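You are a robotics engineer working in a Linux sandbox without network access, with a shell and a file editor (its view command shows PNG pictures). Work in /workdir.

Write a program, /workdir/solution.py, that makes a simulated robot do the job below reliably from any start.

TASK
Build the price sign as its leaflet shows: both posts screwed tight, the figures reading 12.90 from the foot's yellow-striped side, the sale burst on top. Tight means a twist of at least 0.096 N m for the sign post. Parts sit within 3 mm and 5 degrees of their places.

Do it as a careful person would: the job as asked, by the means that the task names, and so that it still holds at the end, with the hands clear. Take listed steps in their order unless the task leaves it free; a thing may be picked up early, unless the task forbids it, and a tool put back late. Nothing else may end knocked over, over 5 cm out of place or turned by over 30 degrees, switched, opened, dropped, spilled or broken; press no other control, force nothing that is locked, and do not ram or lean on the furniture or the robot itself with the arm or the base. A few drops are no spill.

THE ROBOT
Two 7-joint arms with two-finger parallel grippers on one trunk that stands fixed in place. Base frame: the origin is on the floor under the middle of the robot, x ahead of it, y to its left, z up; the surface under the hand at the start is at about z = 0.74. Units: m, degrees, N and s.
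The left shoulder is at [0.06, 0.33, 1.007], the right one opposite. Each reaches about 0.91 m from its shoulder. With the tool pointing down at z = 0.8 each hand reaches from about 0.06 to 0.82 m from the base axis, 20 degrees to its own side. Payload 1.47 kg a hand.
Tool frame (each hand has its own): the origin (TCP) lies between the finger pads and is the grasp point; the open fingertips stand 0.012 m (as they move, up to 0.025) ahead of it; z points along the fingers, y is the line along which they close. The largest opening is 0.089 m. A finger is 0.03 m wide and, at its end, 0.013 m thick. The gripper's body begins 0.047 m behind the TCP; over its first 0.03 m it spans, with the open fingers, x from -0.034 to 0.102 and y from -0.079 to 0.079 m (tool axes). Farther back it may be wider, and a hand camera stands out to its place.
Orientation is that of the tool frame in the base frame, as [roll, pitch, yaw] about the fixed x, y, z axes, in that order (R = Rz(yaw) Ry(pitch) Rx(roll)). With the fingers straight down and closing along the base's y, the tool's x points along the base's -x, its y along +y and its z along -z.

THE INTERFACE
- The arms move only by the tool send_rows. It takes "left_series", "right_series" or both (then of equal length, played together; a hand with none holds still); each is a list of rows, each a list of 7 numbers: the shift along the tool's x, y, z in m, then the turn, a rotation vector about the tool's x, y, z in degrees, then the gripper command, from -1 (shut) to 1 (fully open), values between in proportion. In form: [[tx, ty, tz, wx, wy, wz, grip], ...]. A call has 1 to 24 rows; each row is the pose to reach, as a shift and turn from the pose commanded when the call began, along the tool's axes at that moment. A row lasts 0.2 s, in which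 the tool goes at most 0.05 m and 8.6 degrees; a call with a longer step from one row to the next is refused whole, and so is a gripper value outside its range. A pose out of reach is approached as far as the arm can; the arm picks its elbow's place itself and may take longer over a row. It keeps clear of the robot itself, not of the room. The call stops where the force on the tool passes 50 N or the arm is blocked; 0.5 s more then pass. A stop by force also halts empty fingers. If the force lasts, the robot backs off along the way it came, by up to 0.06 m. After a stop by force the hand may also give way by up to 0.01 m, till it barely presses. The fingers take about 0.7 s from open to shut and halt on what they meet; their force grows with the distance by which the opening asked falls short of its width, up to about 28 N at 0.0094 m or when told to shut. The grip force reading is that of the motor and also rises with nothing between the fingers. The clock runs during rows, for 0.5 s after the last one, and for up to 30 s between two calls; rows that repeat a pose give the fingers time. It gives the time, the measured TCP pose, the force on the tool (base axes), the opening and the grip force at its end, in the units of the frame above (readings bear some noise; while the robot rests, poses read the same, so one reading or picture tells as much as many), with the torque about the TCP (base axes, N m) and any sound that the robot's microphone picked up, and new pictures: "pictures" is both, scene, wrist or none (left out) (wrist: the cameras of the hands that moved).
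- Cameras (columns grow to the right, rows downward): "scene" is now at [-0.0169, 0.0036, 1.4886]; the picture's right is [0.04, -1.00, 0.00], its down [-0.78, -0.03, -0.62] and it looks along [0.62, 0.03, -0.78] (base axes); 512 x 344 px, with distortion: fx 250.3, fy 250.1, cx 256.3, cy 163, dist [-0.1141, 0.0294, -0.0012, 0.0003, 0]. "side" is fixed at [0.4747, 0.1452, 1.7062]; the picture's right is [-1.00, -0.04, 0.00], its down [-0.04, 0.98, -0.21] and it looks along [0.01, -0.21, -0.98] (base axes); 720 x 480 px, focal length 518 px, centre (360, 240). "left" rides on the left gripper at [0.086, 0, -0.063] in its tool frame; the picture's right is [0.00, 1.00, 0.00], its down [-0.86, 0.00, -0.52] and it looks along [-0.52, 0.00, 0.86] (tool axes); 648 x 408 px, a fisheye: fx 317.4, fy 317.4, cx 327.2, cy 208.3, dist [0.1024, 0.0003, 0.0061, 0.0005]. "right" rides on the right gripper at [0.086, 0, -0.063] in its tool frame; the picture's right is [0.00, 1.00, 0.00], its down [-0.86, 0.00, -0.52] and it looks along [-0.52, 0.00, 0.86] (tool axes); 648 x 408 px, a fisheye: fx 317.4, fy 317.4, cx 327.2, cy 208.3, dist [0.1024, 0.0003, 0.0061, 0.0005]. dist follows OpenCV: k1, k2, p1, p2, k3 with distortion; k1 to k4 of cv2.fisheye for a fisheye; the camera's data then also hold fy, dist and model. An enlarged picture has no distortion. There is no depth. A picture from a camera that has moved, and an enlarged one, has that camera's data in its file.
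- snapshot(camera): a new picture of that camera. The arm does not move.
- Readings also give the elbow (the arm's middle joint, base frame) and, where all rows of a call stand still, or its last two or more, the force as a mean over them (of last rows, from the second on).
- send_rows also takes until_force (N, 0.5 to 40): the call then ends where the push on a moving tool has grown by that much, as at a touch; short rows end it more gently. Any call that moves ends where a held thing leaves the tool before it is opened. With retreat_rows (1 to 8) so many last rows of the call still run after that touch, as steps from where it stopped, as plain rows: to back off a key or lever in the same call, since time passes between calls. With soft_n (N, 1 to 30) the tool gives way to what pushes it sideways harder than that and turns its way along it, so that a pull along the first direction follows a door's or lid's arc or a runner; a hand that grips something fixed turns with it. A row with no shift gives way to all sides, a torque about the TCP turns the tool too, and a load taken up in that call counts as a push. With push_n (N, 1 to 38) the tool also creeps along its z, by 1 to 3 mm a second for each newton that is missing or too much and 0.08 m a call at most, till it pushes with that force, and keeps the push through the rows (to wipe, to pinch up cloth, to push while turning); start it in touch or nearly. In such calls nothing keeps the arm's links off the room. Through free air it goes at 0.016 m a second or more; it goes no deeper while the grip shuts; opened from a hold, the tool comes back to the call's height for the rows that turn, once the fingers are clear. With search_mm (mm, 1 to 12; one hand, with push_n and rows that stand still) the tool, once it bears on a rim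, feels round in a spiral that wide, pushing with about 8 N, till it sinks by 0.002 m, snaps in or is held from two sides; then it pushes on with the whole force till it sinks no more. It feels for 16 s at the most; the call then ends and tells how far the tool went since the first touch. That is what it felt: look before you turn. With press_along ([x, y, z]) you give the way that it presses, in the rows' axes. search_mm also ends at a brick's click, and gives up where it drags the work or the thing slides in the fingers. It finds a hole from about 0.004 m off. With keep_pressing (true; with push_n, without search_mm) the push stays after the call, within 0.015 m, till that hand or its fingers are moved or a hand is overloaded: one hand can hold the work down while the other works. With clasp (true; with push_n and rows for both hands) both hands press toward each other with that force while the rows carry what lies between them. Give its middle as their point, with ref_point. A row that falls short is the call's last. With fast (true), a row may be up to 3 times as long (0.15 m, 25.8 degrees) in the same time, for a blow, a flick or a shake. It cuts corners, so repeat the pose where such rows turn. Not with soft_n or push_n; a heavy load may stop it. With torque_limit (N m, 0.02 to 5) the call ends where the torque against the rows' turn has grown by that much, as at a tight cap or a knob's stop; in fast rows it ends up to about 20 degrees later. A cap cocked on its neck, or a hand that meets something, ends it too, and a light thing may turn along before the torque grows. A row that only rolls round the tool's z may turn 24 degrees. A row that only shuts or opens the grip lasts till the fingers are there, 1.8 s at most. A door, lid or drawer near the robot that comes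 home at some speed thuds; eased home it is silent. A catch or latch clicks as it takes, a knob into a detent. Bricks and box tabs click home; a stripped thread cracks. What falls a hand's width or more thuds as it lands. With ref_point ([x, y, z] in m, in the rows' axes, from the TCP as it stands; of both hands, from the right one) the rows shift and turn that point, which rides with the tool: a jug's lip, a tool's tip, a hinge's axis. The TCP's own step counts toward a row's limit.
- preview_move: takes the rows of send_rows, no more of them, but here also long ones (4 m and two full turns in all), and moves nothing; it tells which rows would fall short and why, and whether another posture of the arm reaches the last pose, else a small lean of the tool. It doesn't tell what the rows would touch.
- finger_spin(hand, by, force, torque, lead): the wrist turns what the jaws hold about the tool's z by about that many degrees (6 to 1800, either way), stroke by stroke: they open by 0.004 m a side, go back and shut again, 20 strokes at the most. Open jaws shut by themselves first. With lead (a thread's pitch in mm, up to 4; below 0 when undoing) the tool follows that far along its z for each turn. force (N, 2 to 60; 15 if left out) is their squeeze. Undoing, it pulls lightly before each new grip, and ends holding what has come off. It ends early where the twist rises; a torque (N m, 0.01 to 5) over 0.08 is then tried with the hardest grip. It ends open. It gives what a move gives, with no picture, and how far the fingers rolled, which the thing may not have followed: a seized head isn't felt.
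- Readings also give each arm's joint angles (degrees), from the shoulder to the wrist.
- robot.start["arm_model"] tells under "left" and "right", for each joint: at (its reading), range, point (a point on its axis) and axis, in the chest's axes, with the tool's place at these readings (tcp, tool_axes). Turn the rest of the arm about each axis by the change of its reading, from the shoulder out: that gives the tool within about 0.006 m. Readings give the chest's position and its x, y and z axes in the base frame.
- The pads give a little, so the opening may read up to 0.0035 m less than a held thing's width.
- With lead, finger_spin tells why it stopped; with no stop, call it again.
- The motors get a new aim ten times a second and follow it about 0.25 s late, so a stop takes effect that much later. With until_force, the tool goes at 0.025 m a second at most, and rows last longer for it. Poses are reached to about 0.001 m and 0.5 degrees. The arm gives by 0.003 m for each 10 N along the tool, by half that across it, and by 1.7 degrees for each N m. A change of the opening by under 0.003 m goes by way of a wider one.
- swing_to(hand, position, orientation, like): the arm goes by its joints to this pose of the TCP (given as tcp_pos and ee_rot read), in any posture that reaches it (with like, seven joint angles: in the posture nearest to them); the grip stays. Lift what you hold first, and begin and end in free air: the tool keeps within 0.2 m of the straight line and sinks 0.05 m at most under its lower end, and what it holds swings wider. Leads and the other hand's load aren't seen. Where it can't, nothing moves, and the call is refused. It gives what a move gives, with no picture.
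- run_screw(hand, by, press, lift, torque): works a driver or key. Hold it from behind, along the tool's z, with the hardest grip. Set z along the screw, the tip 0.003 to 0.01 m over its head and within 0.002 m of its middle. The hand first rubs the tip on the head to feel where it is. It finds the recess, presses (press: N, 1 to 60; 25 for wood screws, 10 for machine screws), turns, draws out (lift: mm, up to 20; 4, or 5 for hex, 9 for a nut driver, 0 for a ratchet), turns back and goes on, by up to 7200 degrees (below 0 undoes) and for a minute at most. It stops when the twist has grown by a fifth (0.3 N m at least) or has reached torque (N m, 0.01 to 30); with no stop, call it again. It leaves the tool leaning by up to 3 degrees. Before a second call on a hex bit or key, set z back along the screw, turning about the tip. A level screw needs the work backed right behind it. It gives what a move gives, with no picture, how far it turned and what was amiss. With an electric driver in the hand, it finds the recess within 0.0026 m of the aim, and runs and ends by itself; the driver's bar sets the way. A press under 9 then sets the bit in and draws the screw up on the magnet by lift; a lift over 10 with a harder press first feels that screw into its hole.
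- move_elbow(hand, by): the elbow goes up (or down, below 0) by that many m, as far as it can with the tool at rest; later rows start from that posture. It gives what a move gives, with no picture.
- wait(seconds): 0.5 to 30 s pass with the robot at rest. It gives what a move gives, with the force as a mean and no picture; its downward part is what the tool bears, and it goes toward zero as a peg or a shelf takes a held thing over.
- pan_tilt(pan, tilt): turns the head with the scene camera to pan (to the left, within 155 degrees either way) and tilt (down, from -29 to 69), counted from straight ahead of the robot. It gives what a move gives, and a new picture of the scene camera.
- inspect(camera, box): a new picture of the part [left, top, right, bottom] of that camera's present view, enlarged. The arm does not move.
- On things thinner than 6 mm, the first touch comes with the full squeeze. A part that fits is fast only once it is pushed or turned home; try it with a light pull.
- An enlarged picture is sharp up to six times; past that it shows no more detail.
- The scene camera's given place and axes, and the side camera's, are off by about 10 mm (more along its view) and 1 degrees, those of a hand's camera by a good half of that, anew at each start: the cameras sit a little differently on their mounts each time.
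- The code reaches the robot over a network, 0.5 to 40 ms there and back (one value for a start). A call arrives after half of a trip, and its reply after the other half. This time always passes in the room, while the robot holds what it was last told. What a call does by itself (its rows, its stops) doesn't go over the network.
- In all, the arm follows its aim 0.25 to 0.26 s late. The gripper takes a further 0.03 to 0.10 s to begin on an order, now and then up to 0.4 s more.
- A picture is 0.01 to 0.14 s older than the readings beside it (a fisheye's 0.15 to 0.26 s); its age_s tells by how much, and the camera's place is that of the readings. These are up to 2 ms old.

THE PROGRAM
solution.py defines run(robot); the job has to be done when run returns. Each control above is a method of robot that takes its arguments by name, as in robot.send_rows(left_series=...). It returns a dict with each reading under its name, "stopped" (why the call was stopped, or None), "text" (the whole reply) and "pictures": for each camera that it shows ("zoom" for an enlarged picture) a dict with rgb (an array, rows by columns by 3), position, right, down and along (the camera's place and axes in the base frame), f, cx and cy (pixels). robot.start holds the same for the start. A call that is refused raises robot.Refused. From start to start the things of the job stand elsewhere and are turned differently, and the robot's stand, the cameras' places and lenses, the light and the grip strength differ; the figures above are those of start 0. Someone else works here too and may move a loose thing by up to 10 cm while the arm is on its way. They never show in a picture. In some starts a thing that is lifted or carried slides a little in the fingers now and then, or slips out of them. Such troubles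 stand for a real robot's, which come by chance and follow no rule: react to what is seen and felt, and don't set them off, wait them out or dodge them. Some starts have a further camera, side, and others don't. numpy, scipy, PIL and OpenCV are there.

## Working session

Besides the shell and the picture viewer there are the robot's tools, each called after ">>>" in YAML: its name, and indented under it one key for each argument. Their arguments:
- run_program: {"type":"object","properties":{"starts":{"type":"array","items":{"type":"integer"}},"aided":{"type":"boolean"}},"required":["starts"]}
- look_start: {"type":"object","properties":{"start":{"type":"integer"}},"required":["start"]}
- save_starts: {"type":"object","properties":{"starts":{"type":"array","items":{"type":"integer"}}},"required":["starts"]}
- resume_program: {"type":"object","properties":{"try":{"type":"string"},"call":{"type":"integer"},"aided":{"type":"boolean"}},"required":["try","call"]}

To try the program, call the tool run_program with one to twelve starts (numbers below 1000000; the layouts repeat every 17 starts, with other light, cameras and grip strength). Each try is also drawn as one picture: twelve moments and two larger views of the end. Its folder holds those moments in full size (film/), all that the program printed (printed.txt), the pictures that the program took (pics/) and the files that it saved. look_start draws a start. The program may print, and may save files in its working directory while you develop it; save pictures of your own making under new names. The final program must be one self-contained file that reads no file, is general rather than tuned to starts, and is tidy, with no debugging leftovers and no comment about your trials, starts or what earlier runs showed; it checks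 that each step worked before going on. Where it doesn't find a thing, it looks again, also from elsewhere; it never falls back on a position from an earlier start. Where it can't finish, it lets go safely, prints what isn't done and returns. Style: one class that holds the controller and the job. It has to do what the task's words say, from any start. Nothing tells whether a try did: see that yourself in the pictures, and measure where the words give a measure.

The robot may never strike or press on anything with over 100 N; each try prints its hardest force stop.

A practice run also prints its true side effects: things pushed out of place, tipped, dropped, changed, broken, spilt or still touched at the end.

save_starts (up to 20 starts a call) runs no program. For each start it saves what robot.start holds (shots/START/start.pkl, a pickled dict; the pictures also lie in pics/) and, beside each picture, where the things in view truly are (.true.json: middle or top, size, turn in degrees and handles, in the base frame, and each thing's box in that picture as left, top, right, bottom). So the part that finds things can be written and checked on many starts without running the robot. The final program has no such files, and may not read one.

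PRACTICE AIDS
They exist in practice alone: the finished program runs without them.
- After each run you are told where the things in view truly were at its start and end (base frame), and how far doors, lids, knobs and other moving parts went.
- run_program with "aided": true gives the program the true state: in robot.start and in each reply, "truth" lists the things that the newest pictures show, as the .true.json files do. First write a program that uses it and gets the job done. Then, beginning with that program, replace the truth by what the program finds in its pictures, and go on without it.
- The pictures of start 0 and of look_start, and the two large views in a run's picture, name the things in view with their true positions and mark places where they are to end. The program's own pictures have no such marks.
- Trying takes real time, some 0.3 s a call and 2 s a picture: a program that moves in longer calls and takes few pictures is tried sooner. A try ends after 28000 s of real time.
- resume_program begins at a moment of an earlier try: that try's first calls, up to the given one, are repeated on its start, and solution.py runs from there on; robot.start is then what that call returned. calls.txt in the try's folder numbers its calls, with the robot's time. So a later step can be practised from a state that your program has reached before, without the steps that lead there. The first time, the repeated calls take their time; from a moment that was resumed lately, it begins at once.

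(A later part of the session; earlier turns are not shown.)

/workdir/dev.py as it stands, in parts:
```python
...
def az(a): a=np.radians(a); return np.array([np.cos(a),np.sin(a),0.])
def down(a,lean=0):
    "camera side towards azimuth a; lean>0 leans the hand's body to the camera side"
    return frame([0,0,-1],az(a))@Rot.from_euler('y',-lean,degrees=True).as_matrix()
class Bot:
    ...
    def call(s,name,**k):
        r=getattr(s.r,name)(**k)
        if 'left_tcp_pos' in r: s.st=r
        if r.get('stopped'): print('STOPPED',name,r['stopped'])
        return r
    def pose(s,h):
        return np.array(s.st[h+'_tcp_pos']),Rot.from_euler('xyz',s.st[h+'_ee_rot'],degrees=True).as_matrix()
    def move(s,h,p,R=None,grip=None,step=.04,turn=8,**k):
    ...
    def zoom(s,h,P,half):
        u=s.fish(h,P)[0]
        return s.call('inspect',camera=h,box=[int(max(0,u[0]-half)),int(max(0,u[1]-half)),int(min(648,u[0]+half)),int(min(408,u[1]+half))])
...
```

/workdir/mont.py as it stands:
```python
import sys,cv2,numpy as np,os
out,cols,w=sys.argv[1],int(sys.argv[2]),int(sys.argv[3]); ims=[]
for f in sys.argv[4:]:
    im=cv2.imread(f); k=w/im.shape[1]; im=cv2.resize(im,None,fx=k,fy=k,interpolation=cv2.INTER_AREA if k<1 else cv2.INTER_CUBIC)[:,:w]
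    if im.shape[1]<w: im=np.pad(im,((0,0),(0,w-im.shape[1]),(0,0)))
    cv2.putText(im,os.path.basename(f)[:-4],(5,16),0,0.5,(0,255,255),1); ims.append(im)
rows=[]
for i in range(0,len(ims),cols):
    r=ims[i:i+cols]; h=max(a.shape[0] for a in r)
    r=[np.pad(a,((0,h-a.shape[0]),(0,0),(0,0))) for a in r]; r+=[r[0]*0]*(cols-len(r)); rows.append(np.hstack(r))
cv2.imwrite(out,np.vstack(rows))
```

```bash
cd /workdir; cat > /tmp/ba.py <<'E'
import pickle,numpy as np,cv2,itertools,sys,time
from scipy.spatial.transform import Rotation as Rot
from scipy.optimize import least_squares
np.set_printoptions(precision=4,suppress=True,linewidth=200)
D=pickle.load(open(sys.argv[1],'rb'))
for h in('right','left'):
    V=[(s,p) for hh,s,p in D if hh==h]
    for s,p in V:
        R=Rot.from_euler('xyz',s[h+'_ee_rot'],degrees=True).as_matrix()
        print(h,R.T@(p['position']-s[h+'_tcp_pos']),R.T@p['along'],R.T@p['right'],p['f'],p['rgb'].shape)
    sift=cv2.SIFT_create(contrastThreshold=.01)
    F=[sift.detectAndCompute(cv2.cvtColor(p['rgb'],cv2.COLOR_RGB2GRAY),None) for s,p in V]
    print([len(f[0]) for f in F])
    M=[]
    for i,j in itertools.combinations(range(len(V)),2):
        for a,b in cv2.BFMatcher().knnMatch(F[i][1],F[j][1],k=2):
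            if a.distance<.7*b.distance: M.append((i,j,*F[i][0][a.queryIdx].pt,*F[j][0][a.trainIdx].pt))
    M=np.array(M); I,J=M[:,0].astype(int),M[:,1].astype(int)
    A=np.array([[p['right'],p['down'],p['along']] for s,p in V]); C=np.array([p['position'] for s,p in V]); K=np.array([[p['f'],p['cx'],p['cy']] for s,p in V])
    def res(x):
        dR=Rot.from_rotvec(x[3:6]).as_matrix(); 
        def ray(I,u):
            q=np.c_[(u-K[I,1:])/K[I,:1]/(1+x[6]),np.ones(len(u))]@dR.T
            d=np.einsum('ni,nij->nj',q,A[I]); return C[I]+np.einsum('i,nij->nj',x[:3],A[I]),d/np.linalg.norm(d,axis=1)[:,None]
        c1,d1=ray(I,M[:,2:4]); c2,d2=ray(J,M[:,4:6]); n=np.cross(d1,d2); n/=np.linalg.norm(n,axis=1)[:,None]
        return 1000*np.einsum('ni,ni->n',c2-c1,n)
    for free in(6,7):
        x=np.zeros(free)
        f=lambda x:res(np.r_[x,np.zeros(7-len(x))])
        for sc in(3,1,.3): x=least_squares(f,x,loss='cauchy',f_scale=sc).x
        r=f(x); print(len(r),x[:3]*1000,np.degrees(x[3:6]),x[6:],np.percentile(abs(r),[25,50,75]))
    for i,j in itertools.combinations(range(len(V)),2):
        m=(I==i)&(J==j)&(abs(r)<2)
        if m.sum()>8: print((i,j),m.sum(),'%.2f'%np.median(r[m]),end='; ')
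    print()
E
python3 /tmp/ba.py runs/004_start0/cal.pkl
```

```text
right [ 0.0858  0.0008 -0.064 ] [-0.5162  0.0008  0.8565] [-0.     1.    -0.001] 728.1 (648, 648, 3)
right [ 0.0861  0.0009 -0.0639] [-0.5168  0.001   0.8561] [ 0.0004  1.     -0.001 ] 728.9 (648, 648, 3)
right [ 0.0865  0.001  -0.0637] [-0.5162  0.0009  0.8565] [-0.0005  1.     -0.0013] 729.2 (648, 648, 3)
right [ 0.0873  0.0008 -0.0639] [-0.5163 -0.0015  0.8564] [-0.0013  1.      0.0009] 728.5 (648, 648, 3)
right [ 0.0873 -0.0003 -0.0636] [-0.5166 -0.0016  0.8563] [-0.001   1.0001  0.0012] 729.2 (648, 648, 3)
right [ 0.0876  0.0007 -0.0632] [-0.5164  0.0001  0.8564] [-0.0014  1.     -0.0009] 729.2 (648, 648, 3)
right [ 0.0858  0.0011 -0.0638] [-0.5174  0.0001  0.8557] [-0.0009  1.     -0.0007] 729.2 (648, 648, 3)
right [ 0.0851  0.0006 -0.0641] [-0.5169  0.0004  0.8562] [-0.0008  1.     -0.001 ] 729.2 (648, 648, 3)
right [ 0.0855  0.0008 -0.064 ] [-0.5172  0.0003  0.856 ] [-0.0007  1.     -0.0007] 728.5 (648, 648, 3)
[532, 579, 406, 502, 448, 286, 731, 398, 297]
855 [ -0.7463  -0.3315 281.503 ] [11.1651 -0.7661  6.1426] [] [0.8902 3.2626 6.9453]
855 [  0.7328  -0.3578 285.2214] [ -0.1128  -0.7902 148.6285] [79.543] [0.1354 0.2993 0.5656]
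(0, 1) 18 1.13; (0, 2) 14 0.69; (0, 3) 14 0.07; (0, 4) 14 0.39; (0, 5) 15 0.57; (0, 6) 35 0.08; (0, 7) 40 -0.56; (0, 8) 22 0.87; (1, 2) 30 0.17; (1, 3) 29 -0.77; (1, 4) 20 -0.10; (1, 5) 21 -0.08; (1, 6) 50 0.25; (1, 7) 13 0.74; (1, 8) 18 0.75; (2, 3) 28 -0.67; (2, 4) 28 -0.34; (2, 5) 60 -0.15; (2, 6) 13 -0.13; (2, 7) 9 0.06; (2, 8) 50 0.49; (3, 4) 64 0.13; (3, 5) 41 -0.57; (3, 6) 16 -0.41; (3, 8) 22 -0.29; (4, 5) 41 -0.11; (4, 7) 12 -0.31; (4, 8) 9 -0.31; (5, 8) 29 0.29; (6, 7) 24 0.08; (6, 8) 16 0.39; (7, 8) 15 0.37; 
left [ 0.0877  0.0004 -0.0637] [-0.5177  0.0006  0.8557] [-0.0013  0.9999 -0.0014] 727.4 (648, 648, 3)
left [ 0.0872 -0.0009 -0.0637] [-0.5166  0.0013  0.8562] [ 0.0001  1.     -0.0015] 729.2 (648, 648, 3)
left [ 0.0875 -0.0005 -0.063 ] [-0.5169  0.0009  0.856 ] [ 0.0004  1.     -0.0008] 729.2 (648, 648, 3)
left [ 0.0866 -0.0015 -0.0635] [-0.5155  0.0003  0.8568] [-0.0002  1.     -0.0006] 728.5 (648, 648, 3)
left [ 0.0863 -0.0016 -0.0636] [-0.5169  0.0008  0.8561] [ 0.0002  0.9999 -0.0009] 727.7 (648, 648, 3)
left [ 0.0866 -0.0011 -0.0636] [-0.5165  0.      0.8563] [-0.0016  1.     -0.001 ] 728.5 (648, 648, 3)
left [ 0.0874 -0.0004 -0.0641] [-0.5167  0.0002  0.8561] [-0.0008  1.     -0.0008] 728.5 (648, 648, 3)
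left [ 0.0873  0.0009 -0.0638] [-0.5171  0.0008  0.856 ] [-0.0001  1.     -0.0009] 729.2 (648, 648, 3)
left [ 0.0872  0.0008 -0.063 ] [-0.5168  0.0007  0.8561] [-0.0004  1.     -0.0011] 728.9 (648, 648, 3)
[582, 550, 434, 537, 474, 276, 815, 428, 373]
1383 [ -1.6412  -4.4338 280.2198] [  9.8768   2.7067 -30.9032] [] [1.4634 3.8438 7.1551]
1383 [  0.8882  -0.0815 280.9607] [  -4.3805   -0.86   -142.5461] [30.3077] [0.1539 0.6692 2.5397]
(0, 2) 41 -0.22; (0, 3) 20 0.20; (0, 4) 27 0.28; (0, 5) 34 -0.12; (0, 6) 25 1.77; (1, 2) 35 0.05; (1, 3) 29 0.21; (1, 5) 32 -0.17; (1, 6) 37 0.04; (1, 7) 22 -0.24; (1, 8) 27 -0.25; (2, 4) 37 -0.12; (2, 5) 79 -0.11; (2, 6) 14 -1.42; (2, 7) 14 0.89; (2, 8) 76 -0.27; (3, 6) 20 0.16; (3, 7) 19 -1.26; (4, 5) 101 0.18; (4, 7) 22 0.22; (4, 8) 48 0.80; (5, 6) 16 -0.90; (5, 8) 62 0.02; (7, 8) 26 1.11; 
```

```bash
cd /workdir; cat > /tmp/ba.py <<'E'
import pickle,numpy as np,cv2,itertools,sys,time
from scipy.spatial.transform import Rotation as Rot
from scipy.optimize import least_squares
np.set_printoptions(precision=4,suppress=True,linewidth=200)
D=pickle.load(open(sys.argv[1],'rb'))
for h in('right','left'):
    V=[(s,p) for hh,s,p in D if hh==h]
    G=[];y=[]
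    for s,p in V:
        R=Rot.from_euler('xyz',s[h+'_ee_rot'],degrees=True).as_matrix()
        G.append(np.c_[R,np.eye(3)]); y.append(p['position']-s[h+'_tcp_pos'])
    G=np.vstack(G);y=np.hstack(y); x=np.linalg.lstsq(G,y)[0]; print(x*1000,np.std(G@x-y)*1000)
    sift=cv2.SIFT_create(contrastThreshold=.01,enable_precise_upscale=True)
    F=[sift.detectAndCompute(cv2.cvtColor(p['rgb'],cv2.COLOR_RGB2GRAY),None) for s,p in V]
    M=[]
    for i,j in itertools.combinations(range(len(V)),2):
        for a,b in cv2.BFMatcher().knnMatch(F[i][1],F[j][1],k=2):
            u,v=F[i][0][a.queryIdx],F[j][0][a.trainIdx]
            if a.distance<.7*b.distance and np.hypot(u.pt[0]-v.pt[0],u.pt[1]-v.pt[1])>5 and u.size<12: M.append((i,j,*u.pt,*v.pt))
    M=np.array(M); I,J=M[:,0].astype(int),M[:,1].astype(int)
    A=np.array([[p['right'],p['down'],p['along']] for s,p in V]); C=np.array([p['position'] for s,p in V]); K=np.array([[p['f'],p['cx'],p['cy']] for s,p in V])
    def res(x):
        dR=Rot.from_rotvec(x[3:6]).as_matrix(); 
        def ray(I,u):
            q=np.c_[(u-K[I,1:])/K[I,:1]/(1+x[6]),np.ones(len(u))]@dR.T
            d=np.einsum('ni,nij->nj',q,A[I]); return C[I]+np.einsum('i,nij->nj',x[:3],A[I]),d/np.linalg.norm(d,axis=1)[:,None]
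        c1,d1=ray(I,M[:,2:4]); c2,d2=ray(J,M[:,4:6]); b=c2-c1
        n1=np.cross(b,d1); n2=np.cross(b,d2)
        return 729*np.einsum('ni,ni->n',n1,d2)/np.sqrt((n1**2).sum(1)+(n2**2).sum(1))
    for free in(6,7):
        x=np.zeros(free)
        f=lambda x:res(np.r_[x,np.zeros(7-len(x))])
        for sc in(5,2,.5): o=least_squares(f,x,loss='cauchy',f_scale=sc); x=o.x
        r=f(x); print(len(r),x[:3]*1000,np.degrees(x[3:6]),x[6:],np.percentile(abs(r),[25,50,75]))
        print('   sd',np.sqrt(np.diag(np.linalg.inv(o.jac.T@o.jac)))*.5*np.r_[[1000]*3,[57]*3,1][:free])
    for i,j in itertools.combinations(range(len(V)),2):
        m=(I==i)&(J==j)&(abs(r)<2)
        if m.sum()>8: print((i,j),m.sum(),'%.2f'%np.median(r[m]),end='; ')
    print()
E
python3 /tmp/ba.py runs/004_start0/cal.pkl;  cd runs/004_start0/pics; python3 /workdir/mont.py /workdir/my/a.png 5 320 $(ls *zoom.png | head -10)
```

```text
[ 86.1619  -0.0765 -63.0641   0.6609   0.9954   0.8205] 0.1540450402485683
655 [ 0.6946 -3.9859 -4.0435] [-0.2703  0.2219 -0.3013] [] [  0.9086  25.877  104.0479]
   sd [0.4967 0.4516 1.7591 0.0911 0.1007 0.1883]
655 [  2637754.0434   4387048.0803 -13454797.4561] [  9.5618 -19.8532  65.7644] [86497.5319] [0.0002 0.0006 0.0012]
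   sd [2.5096e+08 4.0839e+08 1.2461e+09 1.4884e+02 2.3832e+02 7.0967e+02 1.2934e+06]
(0, 1) 17 -0.00; (0, 2) 18 0.00; (0, 4) 14 0.00; (0, 5) 19 0.00; (0, 6) 24 -0.00; (0, 7) 18 0.00; (0, 8) 27 -0.00; (1, 2) 28 -0.00; (1, 3) 27 -0.00; (1, 4) 14 -0.00; (1, 5) 11 0.00; (1, 6) 37 -0.00; (1, 7) 10 -0.00; (1, 8) 19 0.00; (2, 3) 14 -0.00; (2, 4) 23 0.00; (2, 5) 44 0.00; (2, 6) 15 0.00; (2, 7) 9 0.00; (2, 8) 38 -0.00; (3, 4) 32 -0.00; (3, 5) 19 -0.00; (3, 6) 10 0.00; (3, 7) 12 -0.00; (3, 8) 17 -0.00; (4, 5) 28 -0.00; (4, 7) 9 -0.00; (4, 8) 11 0.00; (5, 8) 23 -0.00; (6, 7) 17 0.00; (6, 8) 13 0.00; (7, 8) 12 0.00; 
[ 86.1797  -0.0196 -63.3184  -1.3768  -0.3454   0.2849] 0.1242274058196121
1086 [-0.3185 -4.1255  3.5065] [ 0.1854  0.6797 -5.296 ] [] [  1.8291  33.7928 124.324 ]
   sd [0.3048 0.4391 1.5424 0.0898 0.0648 0.0795]
1086 [-15978373.3666   9639529.7542 -27050053.0781] [  2.2991  35.8497 -53.1358] [163813.931] [0.0002 0.0004 0.0007]
   sd [1.5718e+09 9.4398e+08 2.5825e+09 4.8125e+02 5.9139e+02 1.1783e+03 3.3959e+06]
(0, 1) 33 0.00; (0, 2) 30 0.00; (0, 3) 16 -0.00; (0, 4) 32 -0.00; (0, 5) 36 0.00; (0, 6) 31 -0.00; (0, 7) 41 0.00; (0, 8) 43 -0.00; (1, 2) 23 -0.00; (1, 3) 28 -0.00; (1, 4) 19 -0.00; (1, 5) 23 -0.00; (1, 6) 31 0.00; (1, 7) 15 0.00; (1, 8) 25 -0.00; (2, 3) 28 -0.00; (2, 4) 26 -0.00; (2, 5) 45 0.00; (2, 7) 21 0.00; (2, 8) 50 -0.00; (3, 4) 98 0.00; (3, 5) 58 -0.00; (3, 6) 19 0.00; (3, 7) 27 0.00; (3, 8) 27 -0.00; (4, 5) 64 -0.00; (4, 6) 14 0.00; (4, 7) 17 -0.00; (4, 8) 20 -0.00; (5, 6) 14 -0.00; (5, 8) 30 -0.00; (6, 7) 32 -0.00; (6, 8) 35 -0.00; (7, 8) 25 0.00; 
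```

View /workdir/my/a.png

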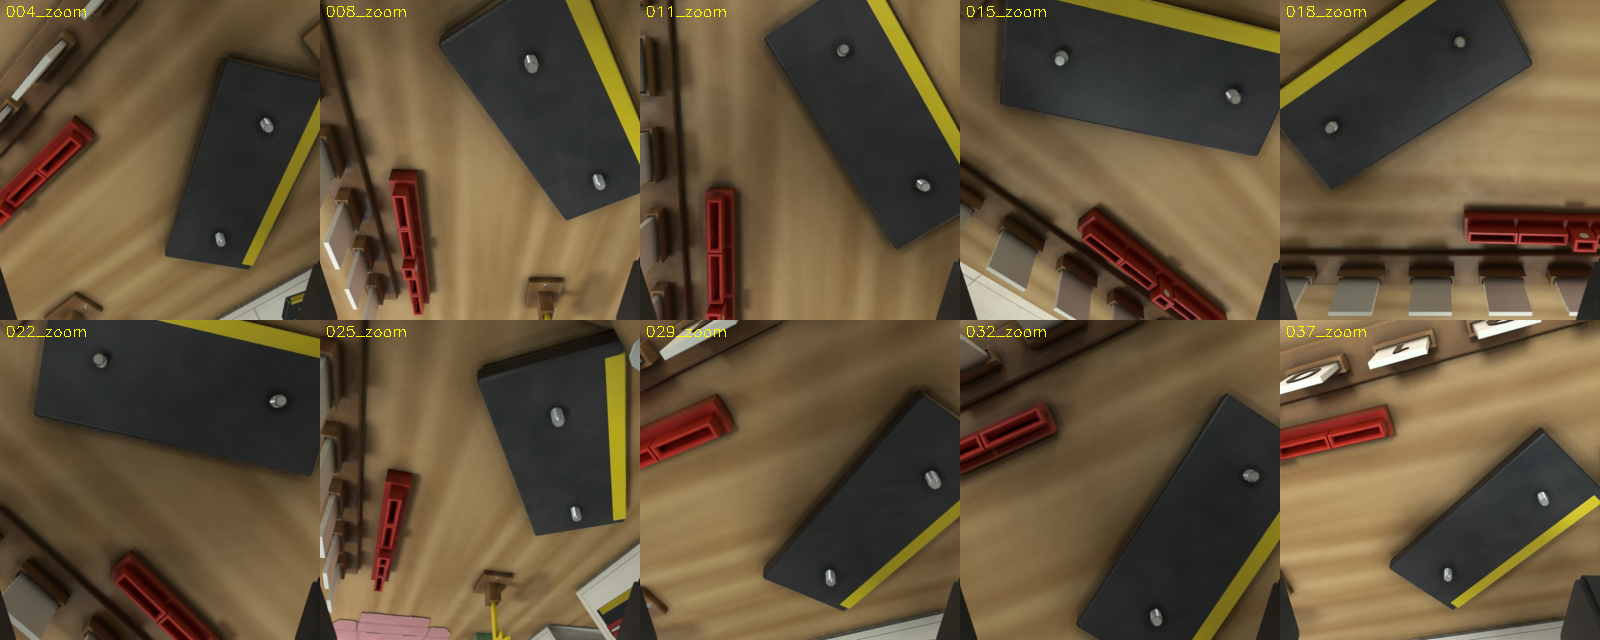

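```bash
cd /workdir; cat > /tmp/a.py <<'E'
import json,numpy as np
def hit(f,u,v,z):
    p=json.load(open(f)); d=np.array(p['along'])+np.array(p['right'])*(u-p['cx'])/p['f']+np.array(p['down'])*(v-p['cy'])/p['f']
    c=np.array(p['position']); return c+d*(z-c[2])/d[2]
f='runs/002_start0/pics/005_zoom.json'
a,b=hit(f,247,280,.769),hit(f,247,541,.769); print(a,b,np.linalg.norm(a-b),(a+b)/2)
for u in((136,141),(385,194),(353,613),(158,578)): print(hit(f,*u,.754))
E
python3 /tmp/a.py
```

```text
[0.46648432 0.08449143 0.769     ] [0.58112301 0.05831639 0.769     ] 0.11758895021789856 [0.52380367 0.07140391 0.769     ]
[0.42040795 0.04978403 0.754     ]
[0.43913307 0.13563901 0.754     ]
[0.63098448 0.09051434 0.754     ]
[0.61097742 0.0054438  0.754     ]
```

```bash
cd /workdir; cat > /tmp/fit1.py <<'E'
import pickle,numpy as np,cv2,sys,time
from scipy.spatial.transform import Rotation as Rot
from scipy.optimize import least_squares
from scipy.ndimage import map_coordinates
np.set_printoptions(precision=3,suppress=True,linewidth=200)
D=pickle.load(open(sys.argv[1],'rb'))
N=np.array([[0,1,0],[-.856,0,-.517],[-.517,0,.856]]); N=Rot.from_matrix(N).as_matrix()
def yellow(rgb):
    f=rgb.astype(np.float32); return (f[...,0]+f[...,1])/2-f[...,2]
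def rect(x0,x1,y0,y1,z): return np.array([[x0,y0,z],[x1,y0,z],[x1,y1,z],[x0,y1,z]])
def box(x0,x1,y0,y1,z0,z1): return np.vstack([rect(x0,x1,y0,y1,z0),rect(x0,x1,y0,y1,z1)])
for mode in('pic','tcp','mix'):
  for h in('right','left'):
    V=[]
    for hh,s,p in D:
        if hh!=h: continue
        R=Rot.from_euler('xyz',s[h+'_ee_rot'],degrees=True).as_matrix()
        A=Rot.from_matrix(np.array([p['right'],p['down'],p['along']])).as_matrix(); c=p['position']
        if mode=='tcp': A=N@R.T
        if mode!='pic': c=s[h+'_tcp_pos']+A.T@N@[.086,0,-.063]
        V.append((A,c,p,cv2.GaussianBlur(yellow(p['rgb']),(0,0),.8)))
    def proj(v,x,P):
        A,c,p,_=v; q=((P-c)@A.T-x[:3])@Rot.from_rotvec(x[3:6]).as_matrix()
        return q[:,:2]/q[:,2:]*p['f']+[p['cx'],p['cy']]
    def model(x):
        L,W,sl,y1,y0,z,z0=x[9:16]
        T=Rot.from_euler('z',x[8]).as_matrix()
        return [(rect(-L,L,-W,W,z)@T.T+[x[6],x[7],0],-1,[2,1,3]),(rect(-sl,sl,y0,y1,z+z0)@T.T+[x[6],x[7],0],1,[2,1,3])]
    x=np.r_[np.zeros(6),.521,.07,np.radians(167),.1,.045,.095,-.033,-.045,.754,0]
    for rad in(25,12,6,3,3):
        obs=[]
        for vi,v in enumerate(V):
            for li,(P,sg,edges) in enumerate(model(x)):
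                cen=proj(v,x,P.mean(0)[None])[0]
                for e in edges:
                    t=np.linspace(.1,.9,30 if e==2 else (12 if li==0 else 3))[:,None]; Q=P[e]*(1-t)+P[(e+1)%4]*t
                    u=proj(v,x,Q); d=u[-1]-u[0]; d/=np.linalg.norm(d); n=np.array([d[1],-d[0]]); n*=np.sign(n@(u[0]-cen))
                    if li==0:
                        out=np.cross(P[(e+1)%4]-P[e],[0,0,1])
                        if out@(v[1]-P[e])>0: continue
                    s=np.arange(-rad-1,rad+1.1,.5)
                    for k in range(len(u)):
                        if u[k].min()<10 or u[k].max()>638: continue
                        g=u[k]+s[:,None,None]*n+np.arange(-2,3)[None,:,None]*d
                        pr=map_coordinates(v[3],[g[...,1],g[...,0]],order=1,mode='nearest').mean(1)
                        gr=-sg*(pr[2:]-pr[:-2]); i=np.argmax(gr[1:-1])+1
                        if gr[i]<3: continue
                        w=gr[max(0,i-3):i+4].clip(0); ss=(s[1:-1][max(0,i-3):i+4]*w).sum()/w.sum()
                        obs.append((vi,li,e,t[k,0],*(u[k]+ss*n),*n))
        O=np.array(obs); 
        def res(x):
            M=model(x); r=np.zeros(len(O))
            for vi,v in enumerate(V):
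                for li in(0,1):
                    m=(O[:,0]==vi)&(O[:,1]==li); e=O[m,2].astype(int); t=O[m,3:4]; P=M[li][0]
                    r[m]=((proj(v,x,P[e]*(1-t)+P[(e+1)%4]*t)-O[m,4:6])*O[m,6:8]).sum(1)
            return np.r_[r,(x[10]-.045)*1e5,x[13]+.045]
        o=least_squares(res,x,loss='cauchy',f_scale=max(.5,rad/6)); x=o.x
    r=res(x)[:-2]
    print(mode,h,x[:3]*1000,np.degrees(x[3:6]),x[6:8]*1000,np.degrees(x[8]).round(2),x[9:]*1000,np.percentile(abs(r),[50,75,90]),len(r))
E
python3 /tmp/fit1.py runs/004_start0/cal.pkl
```

```text
pic right [ 0.266 -4.508  1.844] [-0.28   0.292 -0.375] [521.33   71.917] 167.81 [ 98.855  45.    296.945 -32.345 -45.337 756.15    1.642] [0.047 0.351 0.513] 328
pic left [ 5.683 -1.803 -9.215] [ 0.72  -0.5   -0.157] [520.026  70.582] 167.03 [ 100.137   45.    -501.061 -229.445  -45.     754.991 -104.623] [0.078 0.444 0.517] 226
tcp right [ 1.212 -5.086 -0.954] [-0.348  0.069  0.077] [521.336  70.785] 167.33 [ 99.98   45.     40.375 -33.12  -45.    755.114   1.746] [0.057 0.102 0.451] 477
tcp left [ 6.792 -1.959 -6.383] [ 0.667 -0.693 -0.228] [521.188  70.558] 167.08 [  98.773   45.     924.103 -113.031  -45.     755.205 -179.691] [0.087 0.4   0.523] 237
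mix right [-0.532 -5.713  0.301] [-0.42   0.419 -0.649] [520.38   71.169] 168.08 [  99.719   45.    2613.451  -32.882  -45.     754.562    1.867] [0.049 0.402 0.509] 260
mix left [ 6.986 -1.349 -8.884] [ 0.785 -0.754 -0.076] [521.525  70.677] 166.89 [      99.803       45.    77075196.519   -65804.423      -45.         754.807  -123993.49 ] [0.086 0.349 0.483] 215
```

```bash
cd /workdir; cat >> dev.py <<'E'
def brief(b,h,r,tag=''):
    s=b.st
    extra=[l for l in r['text'].split('\n') if not l.startswith(('t:','left','right','chest','head'))]
    print(tag,'t',s['t'],s[h+'_tcp_pos'],s[h+'_ee_rot'],'F',s[h+'_wrist_force'],'M',s[h+'_moment'],'w',s[h+'_gripper_width'],s[h+'_grasp_force'],'j7',s[h+'_joint angles'][6],extra)
def exact(b,h,p,R,**k):
    r=b.move(h,p,R,**k)
    for i in range(2):
        if np.linalg.norm(b.pose(h)[0]-p)<.0003: break
        r=b.move(h,p,R)
    return r
def tr(r,*names):
    for t in r.get('truth',[]):
        if any(n in t['name'] for n in names): print('    ',t['name'],t['centre'],t.get('yaw'),t.get('tilt'),t.get('foot_top_z'))
E
cat > solution.py <<'E'
import sys; sys.path.insert(0,'/workdir')
from dev import *
def run(robot):
    b=Bot(robot); h='left'
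    b.move('right',[.35,-.3,1.05],down(180))
    R=down(225); P=np.array([.4007,.139,.803])
    r=exact(b,h,P+[0,0,.08],R,grip=0); brief(b,h,r)
    r=b.call('wait',seconds=1); brief(b,h,r)
    r=exact(b,h,P,R); brief(b,h,r)
    r=b.move(h,P,R,grip=-1); brief(b,h,r)
    b.zoom(h,P,110)
    r=b.move(h,P+[0,0,.004],R); brief(b,h,r)
    r=b.move(h,P+[0,0,.12],R); brief(b,h,r)
    r=b.call('wait',seconds=2); brief(b,h,r)
    b.zoom(h,P+[0,0,.11],110)
    b.call('snapshot',camera='left')
    r=b.zoom(h,[.4007,.139,.75],50)
    S=np.array([.5213,.0705,0])+az(167.2)*.058
    r=exact(b,h,S+[0,0,.769+.055+.008],R); brief(b,h,r)
    r=b.zoom(h,S+[0,0,.79],100); tr(r,'post','foot')
    r=b.move(h,S+[0,0,.754+.055],R,until_force=3); brief(b,h,r); print(r['text'])
    r=b.zoom(h,S+[0,0,.79],100); tr(r,'post','foot')
    r=b.call('finger_spin',hand=h,by=720,lead=1.25); brief(b,h,r); print(r['text'])
    r=b.zoom(h,S+[0,0,.79],100); tr(r,'post','foot')
E
```

```text
(no output)
```

>>> run_program:
  starts: [0]
  aided: true

```text
start 0: the program ran to its end; ended at 35 s after 24 calls; force stops 0; side effects: none; picture: runs/005_start0/film.png
truly, at the start (base frame, m): sign foot middle [0.521, 0.07, 0.754], turned 167.0 degrees; figure rail middle [0.541, -0.136, 0.759], turned -46.0 degrees; figure one tile middle [0.412, -0.078, 0.776], turned -45.0 degrees; figure two tile middle [0.554, -0.22, 0.776], turned -45.0 degrees; figure nine tile middle [0.365, -0.03, 0.776], turned -45.0 degrees; figure zero tile middle [0.46, -0.125, 0.776], turned -45.0 degrees; sale burst middle [0.714, -0.099, 0.812], turned -45.0 degrees; sign post middle [0.401, 0.139, 0.789], turned -45.0 degrees; sign post middle [0.457, 0.196, 0.789], turned -45.0 degrees; figure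 seven tile middle [0.507, -0.172, 0.776], turned -45.0 degrees; figure five tile middle [0.318, 0.017, 0.776], turned -45.0 degrees; price sign leaflet middle [0.727, 0.207, 0.873], turned -47.0 degrees
truly, at the end (base frame, m): sign foot middle [0.521, 0.07, 0.754], turned 167.0 degrees; figure rail middle [0.541, -0.136, 0.759], turned -46.0 degrees; figure one tile middle [0.412, -0.078, 0.776], turned -45.0 degrees; figure two tile middle [0.554, -0.22, 0.776], turned -45.0 degrees; figure nine tile middle [0.365, -0.03, 0.776], turned -45.0 degrees; figure zero tile middle [0.46, -0.125, 0.776], turned -45.0 degrees; sale burst middle [0.714, -0.099, 0.812], turned -45.0 degrees; sign post middle [0.51, 0.094, 0.767], turned -75.0 degrees; sign post middle [0.457, 0.196, 0.789], turned -45.0 degrees; figure five tile middle [0.318, 0.017, 0.776], turned -45.0 degrees; figure seven tile middle [0.507, -0.172, 0.776], turned -45.0 degrees; price sign leaflet middle [0.727, 0.207, 0.873], turned -47.0 degrees
sked; the commanded pose now lies on the row's line, as far along as the tool got"]
t: 18.7
left_tcp_pos: [0.4656, 0.0835, 0.8243]
left_ee_rot: [-179.8, 0.2, -134.9]
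left_wrist_force: [0.2, 0.3, 0.2]
left_moment: [-0.05, 0.0, 0.0]
left_gripper_width: 0.0202
left_grasp_force: 27.6
left_joint angles: [70.3, 16.7, -39.7, 126.2, 15.8, 41.7, -115.0]
left_elbow: [0.1346, 0.2282, 1.2772]
right_tcp_pos: [0.3499, -0.2995, 1.0493]
right_ee_rot: [-180.0, 0.0, 180.0]
right_wrist_force: [0.3, 0.2, 0.2]
right_moment: [-0.02, 0.0, 0.0]
right_gripper_width: 0.0888
right_grasp_force: 0.1
right_joint angles: [47.8, -44.2, -28.8, 135.0, -19.7, 85.7, -152.2]
right_elbow: [-0.0344, -0.474, 1.2508]
left joints allow a turn about the tool's z of: [70.0, -320.0]
chest position: [-0.0, -0.0, 1.0071]
chest axes: [[1.0, 0.0, 0.0], [0.0, 1.0, 0.0], [0.0, 0.0, 1.0]]
head pan, tilt: [2.4, 51.3]
stopped in row 1 (left hand): the force on the tool changed by as much as was asked; the commanded pose now lies on the row's line, as far along as the tool got
     sign foot [0.521, 0.07, 0.754] 167.0 0 [0.74, 0.769]
     sign post [0.466, 0.084, 0.811] -45.0 0 [0.769, 0.852]
     sign post [0.457, 0.196, 0.789] -45.0 0 [0.748, 0.831]
STOPPED finger_spin the grip shut on nothing
 t 35.3 [0.4654, 0.0831, 0.8216] [179.8, 0.0, 4.9] F [0.5, -0.1, -0.1] M [-0.02, 0.01, 0.01] w 0.0 23.1 j7 18.3 ['fingers rolled: 40.0', 'strokes: 1', 'stopped: the grip shut on nothing']
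t: 35.3
left_tcp_pos: [0.4654, 0.0831, 0.8216]
left_ee_rot: [179.8, 0.0, 4.9]
left_wrist_force: [0.5, -0.1, -0.1]
left_mean force: [0.07, 0.03, 0.09]
left_moment: [-0.02, 0.01, 0.01]
left_gripper_width: 0.0
left_grasp_force: 23.1
left_joint angles: [81.9, 21.4, -51.9, 125.6, 24.8, 43.5, 18.3]
left_elbow: [0.1208, 0.2008, 1.2664]
right_tcp_pos: [0.3499, -0.2995, 1.0493]
right_ee_rot: [-180.0, 0.0, 180.0]
right_wrist_force: [-0.2, 0.0, -0.2]
right_mean force: [0.16, -0.05, -0.02]
right_moment: [-0.01, 0.01, -0.02]
right_gripper_width: 0.0888
right_grasp_force: 0.1
right_joint angles: [47.8, -44.2, -28.8, 135.0, -19.7, 85.7, -152.2]
right_elbow: [-0.0344, -0.474, 1.2508]
chest position: [-0.0, -0.0, 1.0071]
chest axes: [[1.0, 0.0, 0.0], [0.0, 1.0, 0.0], [0.0, 0.0, 1.0]]
head pan, tilt: [2.4, 51.3]
fingers rolled: 40.0
strokes: 1
stopped: the grip shut on nothing
     sign foot [0.521, 0.07, 0.754] 167.0 0 [0.74, 0.769]
     sign post [0.51, 0.094, 0.767] -75.0 90 [0.753, 0.781]
     sign post [0.457, 0.196, 0.789] -45.0 0 [0.748, 0.831]
```

```bash
cd /workdir; grep -E "^ t|STOPPED|^    " runs/005_start0/printed.txt | cut -c1-330; cd runs/005_start0/pics; python3 /workdir/mont.py /workdir/my/a.png 3 500 $(ls *zoom.png | head -10)
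```

```text
 t 4.8 [0.4005, 0.1385, 0.8837] [179.8, -0.2, -135.4] F [-0.5, -0.3, 0.3] M [0.02, 0.0, 0.01] w 0.0449 0.1 j7 -99.4 []
 t 6.3 [0.4005, 0.1386, 0.8837] [179.8, -0.2, -135.4] F [-0.5, -0.2, -0.1] M [0.02, 0.02, 0.02] w 0.0449 0.1 j7 -99.4 []
 t 8.9 [0.4009, 0.1399, 0.8037] [179.8, 0.1, -134.9] F [-0.1, 0.4, 0.1] M [-0.03, 0.04, -0.02] w 0.0449 0.2 j7 -108.3 []
 t 10.1 [0.4008, 0.1387, 0.8037] [179.8, 0.1, -135.4] F [0.0, 0.6, 0.2] M [-0.03, -0.02, 0.0] w 0.0202 28.0 j7 -108.8 []
 t 10.8 [0.4007, 0.139, 0.8065] [-179.8, -0.3, -134.9] F [-0.4, -0.2, 0.2] M [-0.01, -0.01, 0.02] w 0.0202 28.0 j7 -108.4 []
 t 12.0 [0.4005, 0.1395, 0.9244] [-179.8, 0.2, -134.8] F [0.7, 0.1, -0.3] M [0.02, 0.01, -0.01] w 0.0202 28.1 j7 -95.6 []
 t 14.5 [0.4002, 0.1388, 0.9235] [-179.9, 0.2, -134.9] F [-0.7, -0.1, -1.3] M [-0.02, 0.0, -0.01] w 0.0202 27.8 j7 -95.7 []
 t 17.4 [0.4651, 0.0836, 0.8326] [-179.8, 0.2, -134.9] F [0.7, 0.0, 0.2] M [-0.02, 0.0, 0.0] w 0.0202 27.8 j7 -113.3 []
     sign foot [0.521, 0.07, 0.754] 167.0 0 [0.74, 0.769]
     sign post [0.465, 0.084, 0.819] -45.0 0 [0.777, 0.86]
     sign post [0.457, 0.196, 0.789] -45.0 0 [0.748, 0.831]
STOPPED send_rows stopped in row 1 (left hand): the force on the tool changed by as much as was asked; the commanded pose now lies on the row's line, as far along as the tool got
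 t 18.7 [0.4656, 0.0835, 0.8243] [-179.8, 0.2, -134.9] F [0.2, 0.3, 0.2] M [-0.05, 0.0, 0.0] w 0.0202 27.6 j7 -115.0 ["stopped in row 1 (left hand): the force on the tool changed by as much as was asked; the commanded pose now lies on the row's line, as far along as the tool got"]
     sign foot [0.521, 0.07, 0.754] 167.0 0 [0.74, 0.769]
     sign post [0.466, 0.084, 0.811] -45.0 0 [0.769, 0.852]
     sign post [0.457, 0.196, 0.789] -45.0 0 [0.748, 0.831]
STOPPED finger_spin the grip shut on nothing
 t 35.3 [0.4654, 0.0831, 0.8216] [179.8, 0.0, 4.9] F [0.5, -0.1, -0.1] M [-0.02, 0.01, 0.01] w 0.0 23.1 j7 18.3 ['fingers rolled: 40.0', 'strokes: 1', 'stopped: the grip shut on nothing']
     sign foot [0.521, 0.07, 0.754] 167.0 0 [0.74, 0.769]
     sign post [0.51, 0.094, 0.767] -75.0 90 [0.753, 0.781]
     sign post [0.457, 0.196, 0.789] -45.0 0 [0.748, 0.831]
```

View /workdir/my/a.png

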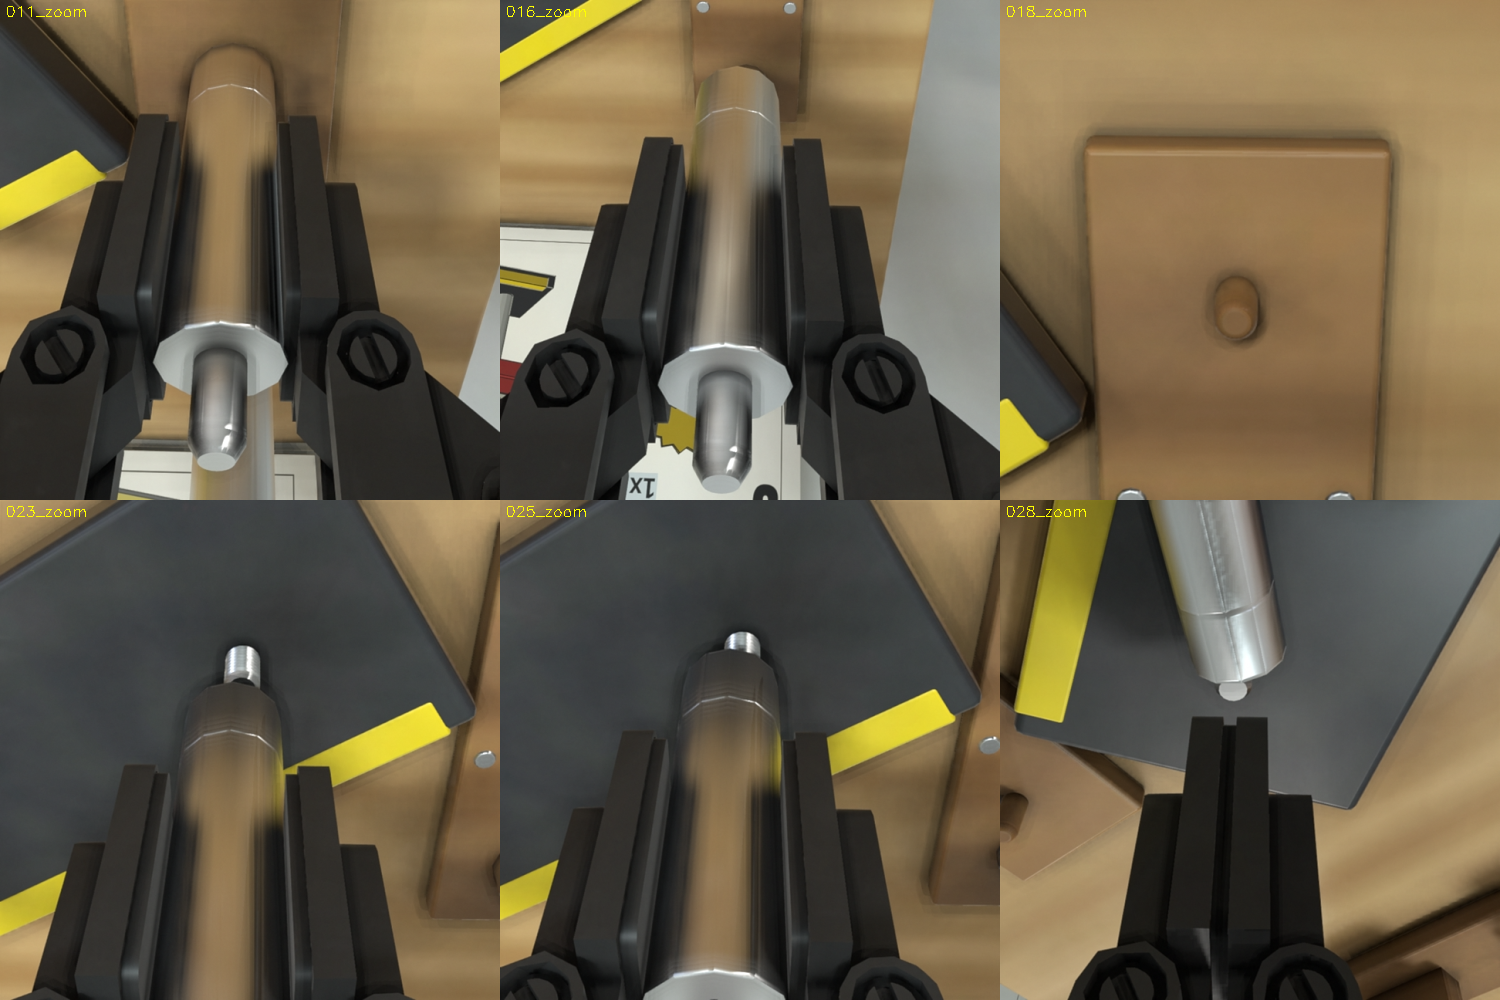

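```bash
cd /workdir; cat runs/005_start0/calls.txt | tail -9
cat > solution.py <<'E'
import sys; sys.path.insert(0,'/workdir')
from dev import *
def run(robot):
    b=Bot(robot); h='left'; b.grip[h]=-1
    R=down(225)
    S=np.array([.4651,.0836,0])
    r=b.move(h,S+[0,0,.754+.055],R,until_force=3); brief(b,h,r)
    r=b.call('send_rows',left_series=[[0,0,0,0,0,0,-1]]*2,push_n=6,search_mm=4); brief(b,h,r)
    r=b.zoom(h,S+[0,0,.79],100); tr(r,'post','foot')
    for i in range(3):
        r=b.call('finger_spin',hand=h,by=360,lead=1.25); brief(b,h,r)
        r=b.zoom(h,S+[0,0,.79],100); tr(r,'post','foot')
        if r['stopped']: break
E
```

```text
16 14.6 s inspect
17 15.9 s send_rows
18 16.7 s send_rows
19 17.4 s send_rows
20 17.4 s inspect
21 18.7 s send_rows
22 18.7 s inspect
23 35.3 s finger_spin
24 35.4 s inspect
```

>>> resume_program:
  try: "005_start0"
  call: 19
  aided: true

```text
start 0: the program ran to its end; ended at 107 s after 9 calls; force stops 0; side effects: none; picture: runs/006_start0/film.png
truly, at the start (base frame, m): sign foot middle [0.521, 0.07, 0.754], turned 167.0 degrees; figure rail middle [0.541, -0.136, 0.759], turned -46.0 degrees; figure one tile middle [0.412, -0.078, 0.776], turned -45.0 degrees; figure two tile middle [0.554, -0.22, 0.776], turned -45.0 degrees; figure nine tile middle [0.365, -0.03, 0.776], turned -45.0 degrees; figure zero tile middle [0.46, -0.125, 0.776], turned -45.0 degrees; sale burst middle [0.714, -0.099, 0.812], turned -45.0 degrees; sign post middle [0.401, 0.139, 0.789], turned -45.0 degrees; sign post middle [0.457, 0.196, 0.789], turned -45.0 degrees; figure seven tile middle [0.507, -0.172, 0.776], turned -45.0 degrees; figure five tile middle [0.318, 0.017, 0.776], turned -45.0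 degrees; price sign leaflet middle [0.727, 0.207, 0.873], turned -47.0 degrees
truly, at the end (base frame, m): sign foot middle [0.521, 0.07, 0.754], turned 167.0 degrees; figure rail middle [0.541, -0.136, 0.759], turned -46.0 degrees; figure one tile middle [0.412, -0.078, 0.776], turned -45.0 degrees; figure two tile middle [0.554, -0.22, 0.776], turned -45.0 degrees; figure nine tile middle [0.365, -0.03, 0.776], turned -45.0 degrees; figure zero tile middle [0.46, -0.125, 0.776], turned -45.0 degrees; sale burst middle [0.714, -0.099, 0.812], turned -45.0 degrees; sign post middle [0.462, 0.083, 0.799], turned -38.0 degrees; sign post middle [0.457, 0.196, 0.789], turned -45.0 degrees; figure five tile middle [0.318, 0.017, 0.776], turned -45.0 degrees; figure seven tile middle [0.507, -0.172, 0.776], turned -45.0 degrees; price sign leaflet middle [0.727, 0.207, 0.873], turned -47.0 degrees
STOPPED send_rows stopped in row 1 (left hand): the force on the tool changed by as much as was asked; the commanded pose now lies on the row's line, as far along as the tool got
 t 18.1 [0.4658, 0.0835, 0.8236] [-179.8, 0.2, -134.8] F [0.5, 0.0, 0.6] M [0.02, 0.04, 0.0] w 0.0202 27.8 j7 -114.4 ["stopped in row 1 (left hand): the force on the tool changed by as much as was asked; the commanded pose now lies on the row's line, as far along as the tool got"]
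STOPPED send_rows stopped in row 2 (left hand): it sank and bears again, or is held from two sides; the commanded pose is now the measured one
 t 23.6 [0.4624, 0.0833, 0.8158] [-179.8, -0.4, -134.8] F [0.8, -1.0, 0.7] M [0.02, 0.02, -0.01] w 0.0202 27.9 j7 -115.2 ['the left tool went since the first touch: [-0.0036, -0.0001, -0.0081]', 'stopped in row 2 (left hand): it sank and bears again, or is held from two sides; the commanded pose is now the measured one']
     sign foot [0.521, 0.07, 0.754] 167.0 0 [0.74, 0.769]
     sign post [0.462, 0.083, 0.802] -44.0 0 [0.761, 0.844]
     sign post [0.457, 0.196, 0.789] -45.0 0 [0.748, 0.831]
 t 48.7 [0.4625, 0.0834, 0.8144] [179.8, -0.6, -134.8] F [1.0, 1.1, -1.0] M [0.04, -0.02, -0.02] w 0.0295 0.0 j7 -105.3 ['fingers rolled: 360.0', 'strokes: 3']
     sign foot [0.521, 0.07, 0.754] 167.0 0 [0.74, 0.769]
     sign post [0.462, 0.083, 0.801] -43.0 0 [0.76, 0.843]
     sign post [0.457, 0.196, 0.789] -45.0 0 [0.748, 0.831]
 t 74.3 [0.4625, 0.0833, 0.8127] [179.6, -0.8, -134.7] F [0.4, 0.4, -0.4] M [-0.02, -0.01, 0.0] w 0.0295 0.1 j7 -100.5 ['fingers rolled: 360.0', 'strokes: 3']
     sign foot [0.521, 0.07, 0.754] 167.0 0 [0.74, 0.769]
     sign post [0.462, 0.083, 0.8] -43.0 0 [0.758, 0.841]
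     sign post [0.457, 0.196, 0.789] -45.0 0 [0.748, 0.831]
 t 106.9 [0.4623, 0.0837, 0.8118] [179.5, -0.4, -74.8] F [-0.2, 0.7, 0.1] M [-0.01, 0.02, 0.0] w 0.0295 0.1 j7 -41.0 ['fingers rolled: 360.0', 'strokes: 3']
     sign foot [0.521, 0.07, 0.754] 167.0 0 [0.74, 0.769]
     sign post [0.462, 0.083, 0.799] -38.0 0 [0.757, 0.84]
     sign post [0.457, 0.196, 0.789] -45.0 0 [0.748, 0.831]
```

```bash
cd /workdir; cat runs/006_start0/calls.txt | tail -4
cat > solution.py <<'E'
import sys; sys.path.insert(0,'/workdir')
from dev import *
def run(robot):
    b=Bot(robot); h='left'; b.grip[h]=-1
    S=np.array([.4623,.0836,0])
    for i in range(3):
        r=b.call('finger_spin',hand=h,by=1440,lead=1.25,torque=.14); brief(b,h,r)
        r=b.zoom(h,S+[0,0,.79],100); tr(r,'post','foot')
        if r['stopped']: break
    print(r['text'])
E
```

```text
25 74.3 s finger_spin
26 74.4 s inspect
27 106.9 s finger_spin
28 106.9 s inspect
```

>>> resume_program:
  try: "006_start0"
  call: 28
  aided: true

```text
start 0: the program ran to its end; ended at 140 s after 6 calls; force stops 0; side effects: none; picture: runs/007_start0/film.png
truly, at the start (base frame, m): sign foot middle [0.521, 0.07, 0.754], turned 167.0 degrees; figure rail middle [0.541, -0.136, 0.759], turned -46.0 degrees; figure one tile middle [0.412, -0.078, 0.776], turned -45.0 degrees; figure two tile middle [0.554, -0.22, 0.776], turned -45.0 degrees; figure nine tile middle [0.365, -0.03, 0.776], turned -45.0 degrees; figure zero tile middle [0.46, -0.125, 0.776], turned -45.0 degrees; sale burst middle [0.714, -0.099, 0.812], turned -45.0 degrees; sign post middle [0.401, 0.139, 0.789], turned -45.0 degrees; sign post middle [0.457, 0.196, 0.789], turned -45.0 degrees; figure seven tile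 middle [0.507, -0.172, 0.776], turned -45.0 degrees; figure five tile middle [0.318, 0.017, 0.776], turned -45.0 degrees; price sign leaflet middle [0.727, 0.207, 0.873], turned -47.0 degrees
truly, at the end (base frame, m): sign foot middle [0.521, 0.07, 0.754], turned 167.0 degrees; figure rail middle [0.541, -0.136, 0.759], turned -46.0 degrees; figure one tile middle [0.412, -0.078, 0.776], turned -45.0 degrees; figure two tile middle [0.554, -0.22, 0.776], turned -45.0 degrees; figure nine tile middle [0.365, -0.03, 0.776], turned -45.0 degrees; figure zero tile middle [0.46, -0.125, 0.776], turned -45.0 degrees; sale burst middle [0.714, -0.099, 0.812], turned -45.0 degrees; sign post middle [0.462, 0.084, 0.799], turned -41.0 degrees; sign post middle [0.457, 0.196, 0.789], turned -45.0 degrees; figure five tile middle [0.318, 0.017, 0.776], turned -45.0 degrees; figure seven tile middle [0.507, -0.172, 0.776], turned -45.0 degrees; price sign leaflet middle [0.727, 0.207, 0.873], turned -47.0 degrees
STOPPED finger_spin the twist at the wrist rose to the torque asked for
 t 118.2 [0.4623, 0.0839, 0.8119] [180.0, 0.6, -77.3] F [-0.2, -0.5, 0.8] M [-0.01, -0.01, 0.01] w 0.0297 0.0 j7 -41.6 ['fingers rolled: 2.0', 'strokes: 2', 'stopped: the twist at the wrist rose to the torque asked for']
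     sign foot [0.521, 0.07, 0.754] 167.0 0 [0.74, 0.769]
     sign post [0.462, 0.084, 0.799] -41.0 0 [0.757, 0.84]
     sign post [0.457, 0.196, 0.789] -45.0 0 [0.748, 0.831]
STOPPED finger_spin the twist at the wrist rose to the torque asked for
 t 129.1 [0.4623, 0.084, 0.8119] [-180.0, 0.6, -79.1] F [-0.5, -0.3, -0.2] M [-0.01, -0.03, 0.01] w 0.0297 0.0 j7 -43.3 ['fingers rolled: 2.0', 'strokes: 2', 'stopped: the twist at the wrist rose to the torque asked for']
     sign foot [0.521, 0.07, 0.754] 167.0 0 [0.74, 0.769]
     sign post [0.462, 0.084, 0.799] -41.0 0 [0.757, 0.84]
     sign post [0.457, 0.196, 0.789] -45.0 0 [0.748, 0.831]
STOPPED finger_spin the twist at the wrist rose to the torque asked for
 t 140.2 [0.4623, 0.0841, 0.8119] [180.0, 0.6, -81.1] F [-0.2, -0.1, -0.5] M [0.02, 0.02, 0.01] w 0.0297 0.1 j7 -45.2 ['fingers rolled: 2.0', 'strokes: 2', 'stopped: the twist at the wrist rose to the torque asked for']
     sign foot [0.521, 0.07, 0.754] 167.0 0 [0.74, 0.769]
     sign post [0.462, 0.084, 0.799] -41.0 0 [0.757, 0.84]
     sign post [0.457, 0.196, 0.789] -45.0 0 [0.748, 0.831]
2.93 times; it has an f, cx and cy of its own
```

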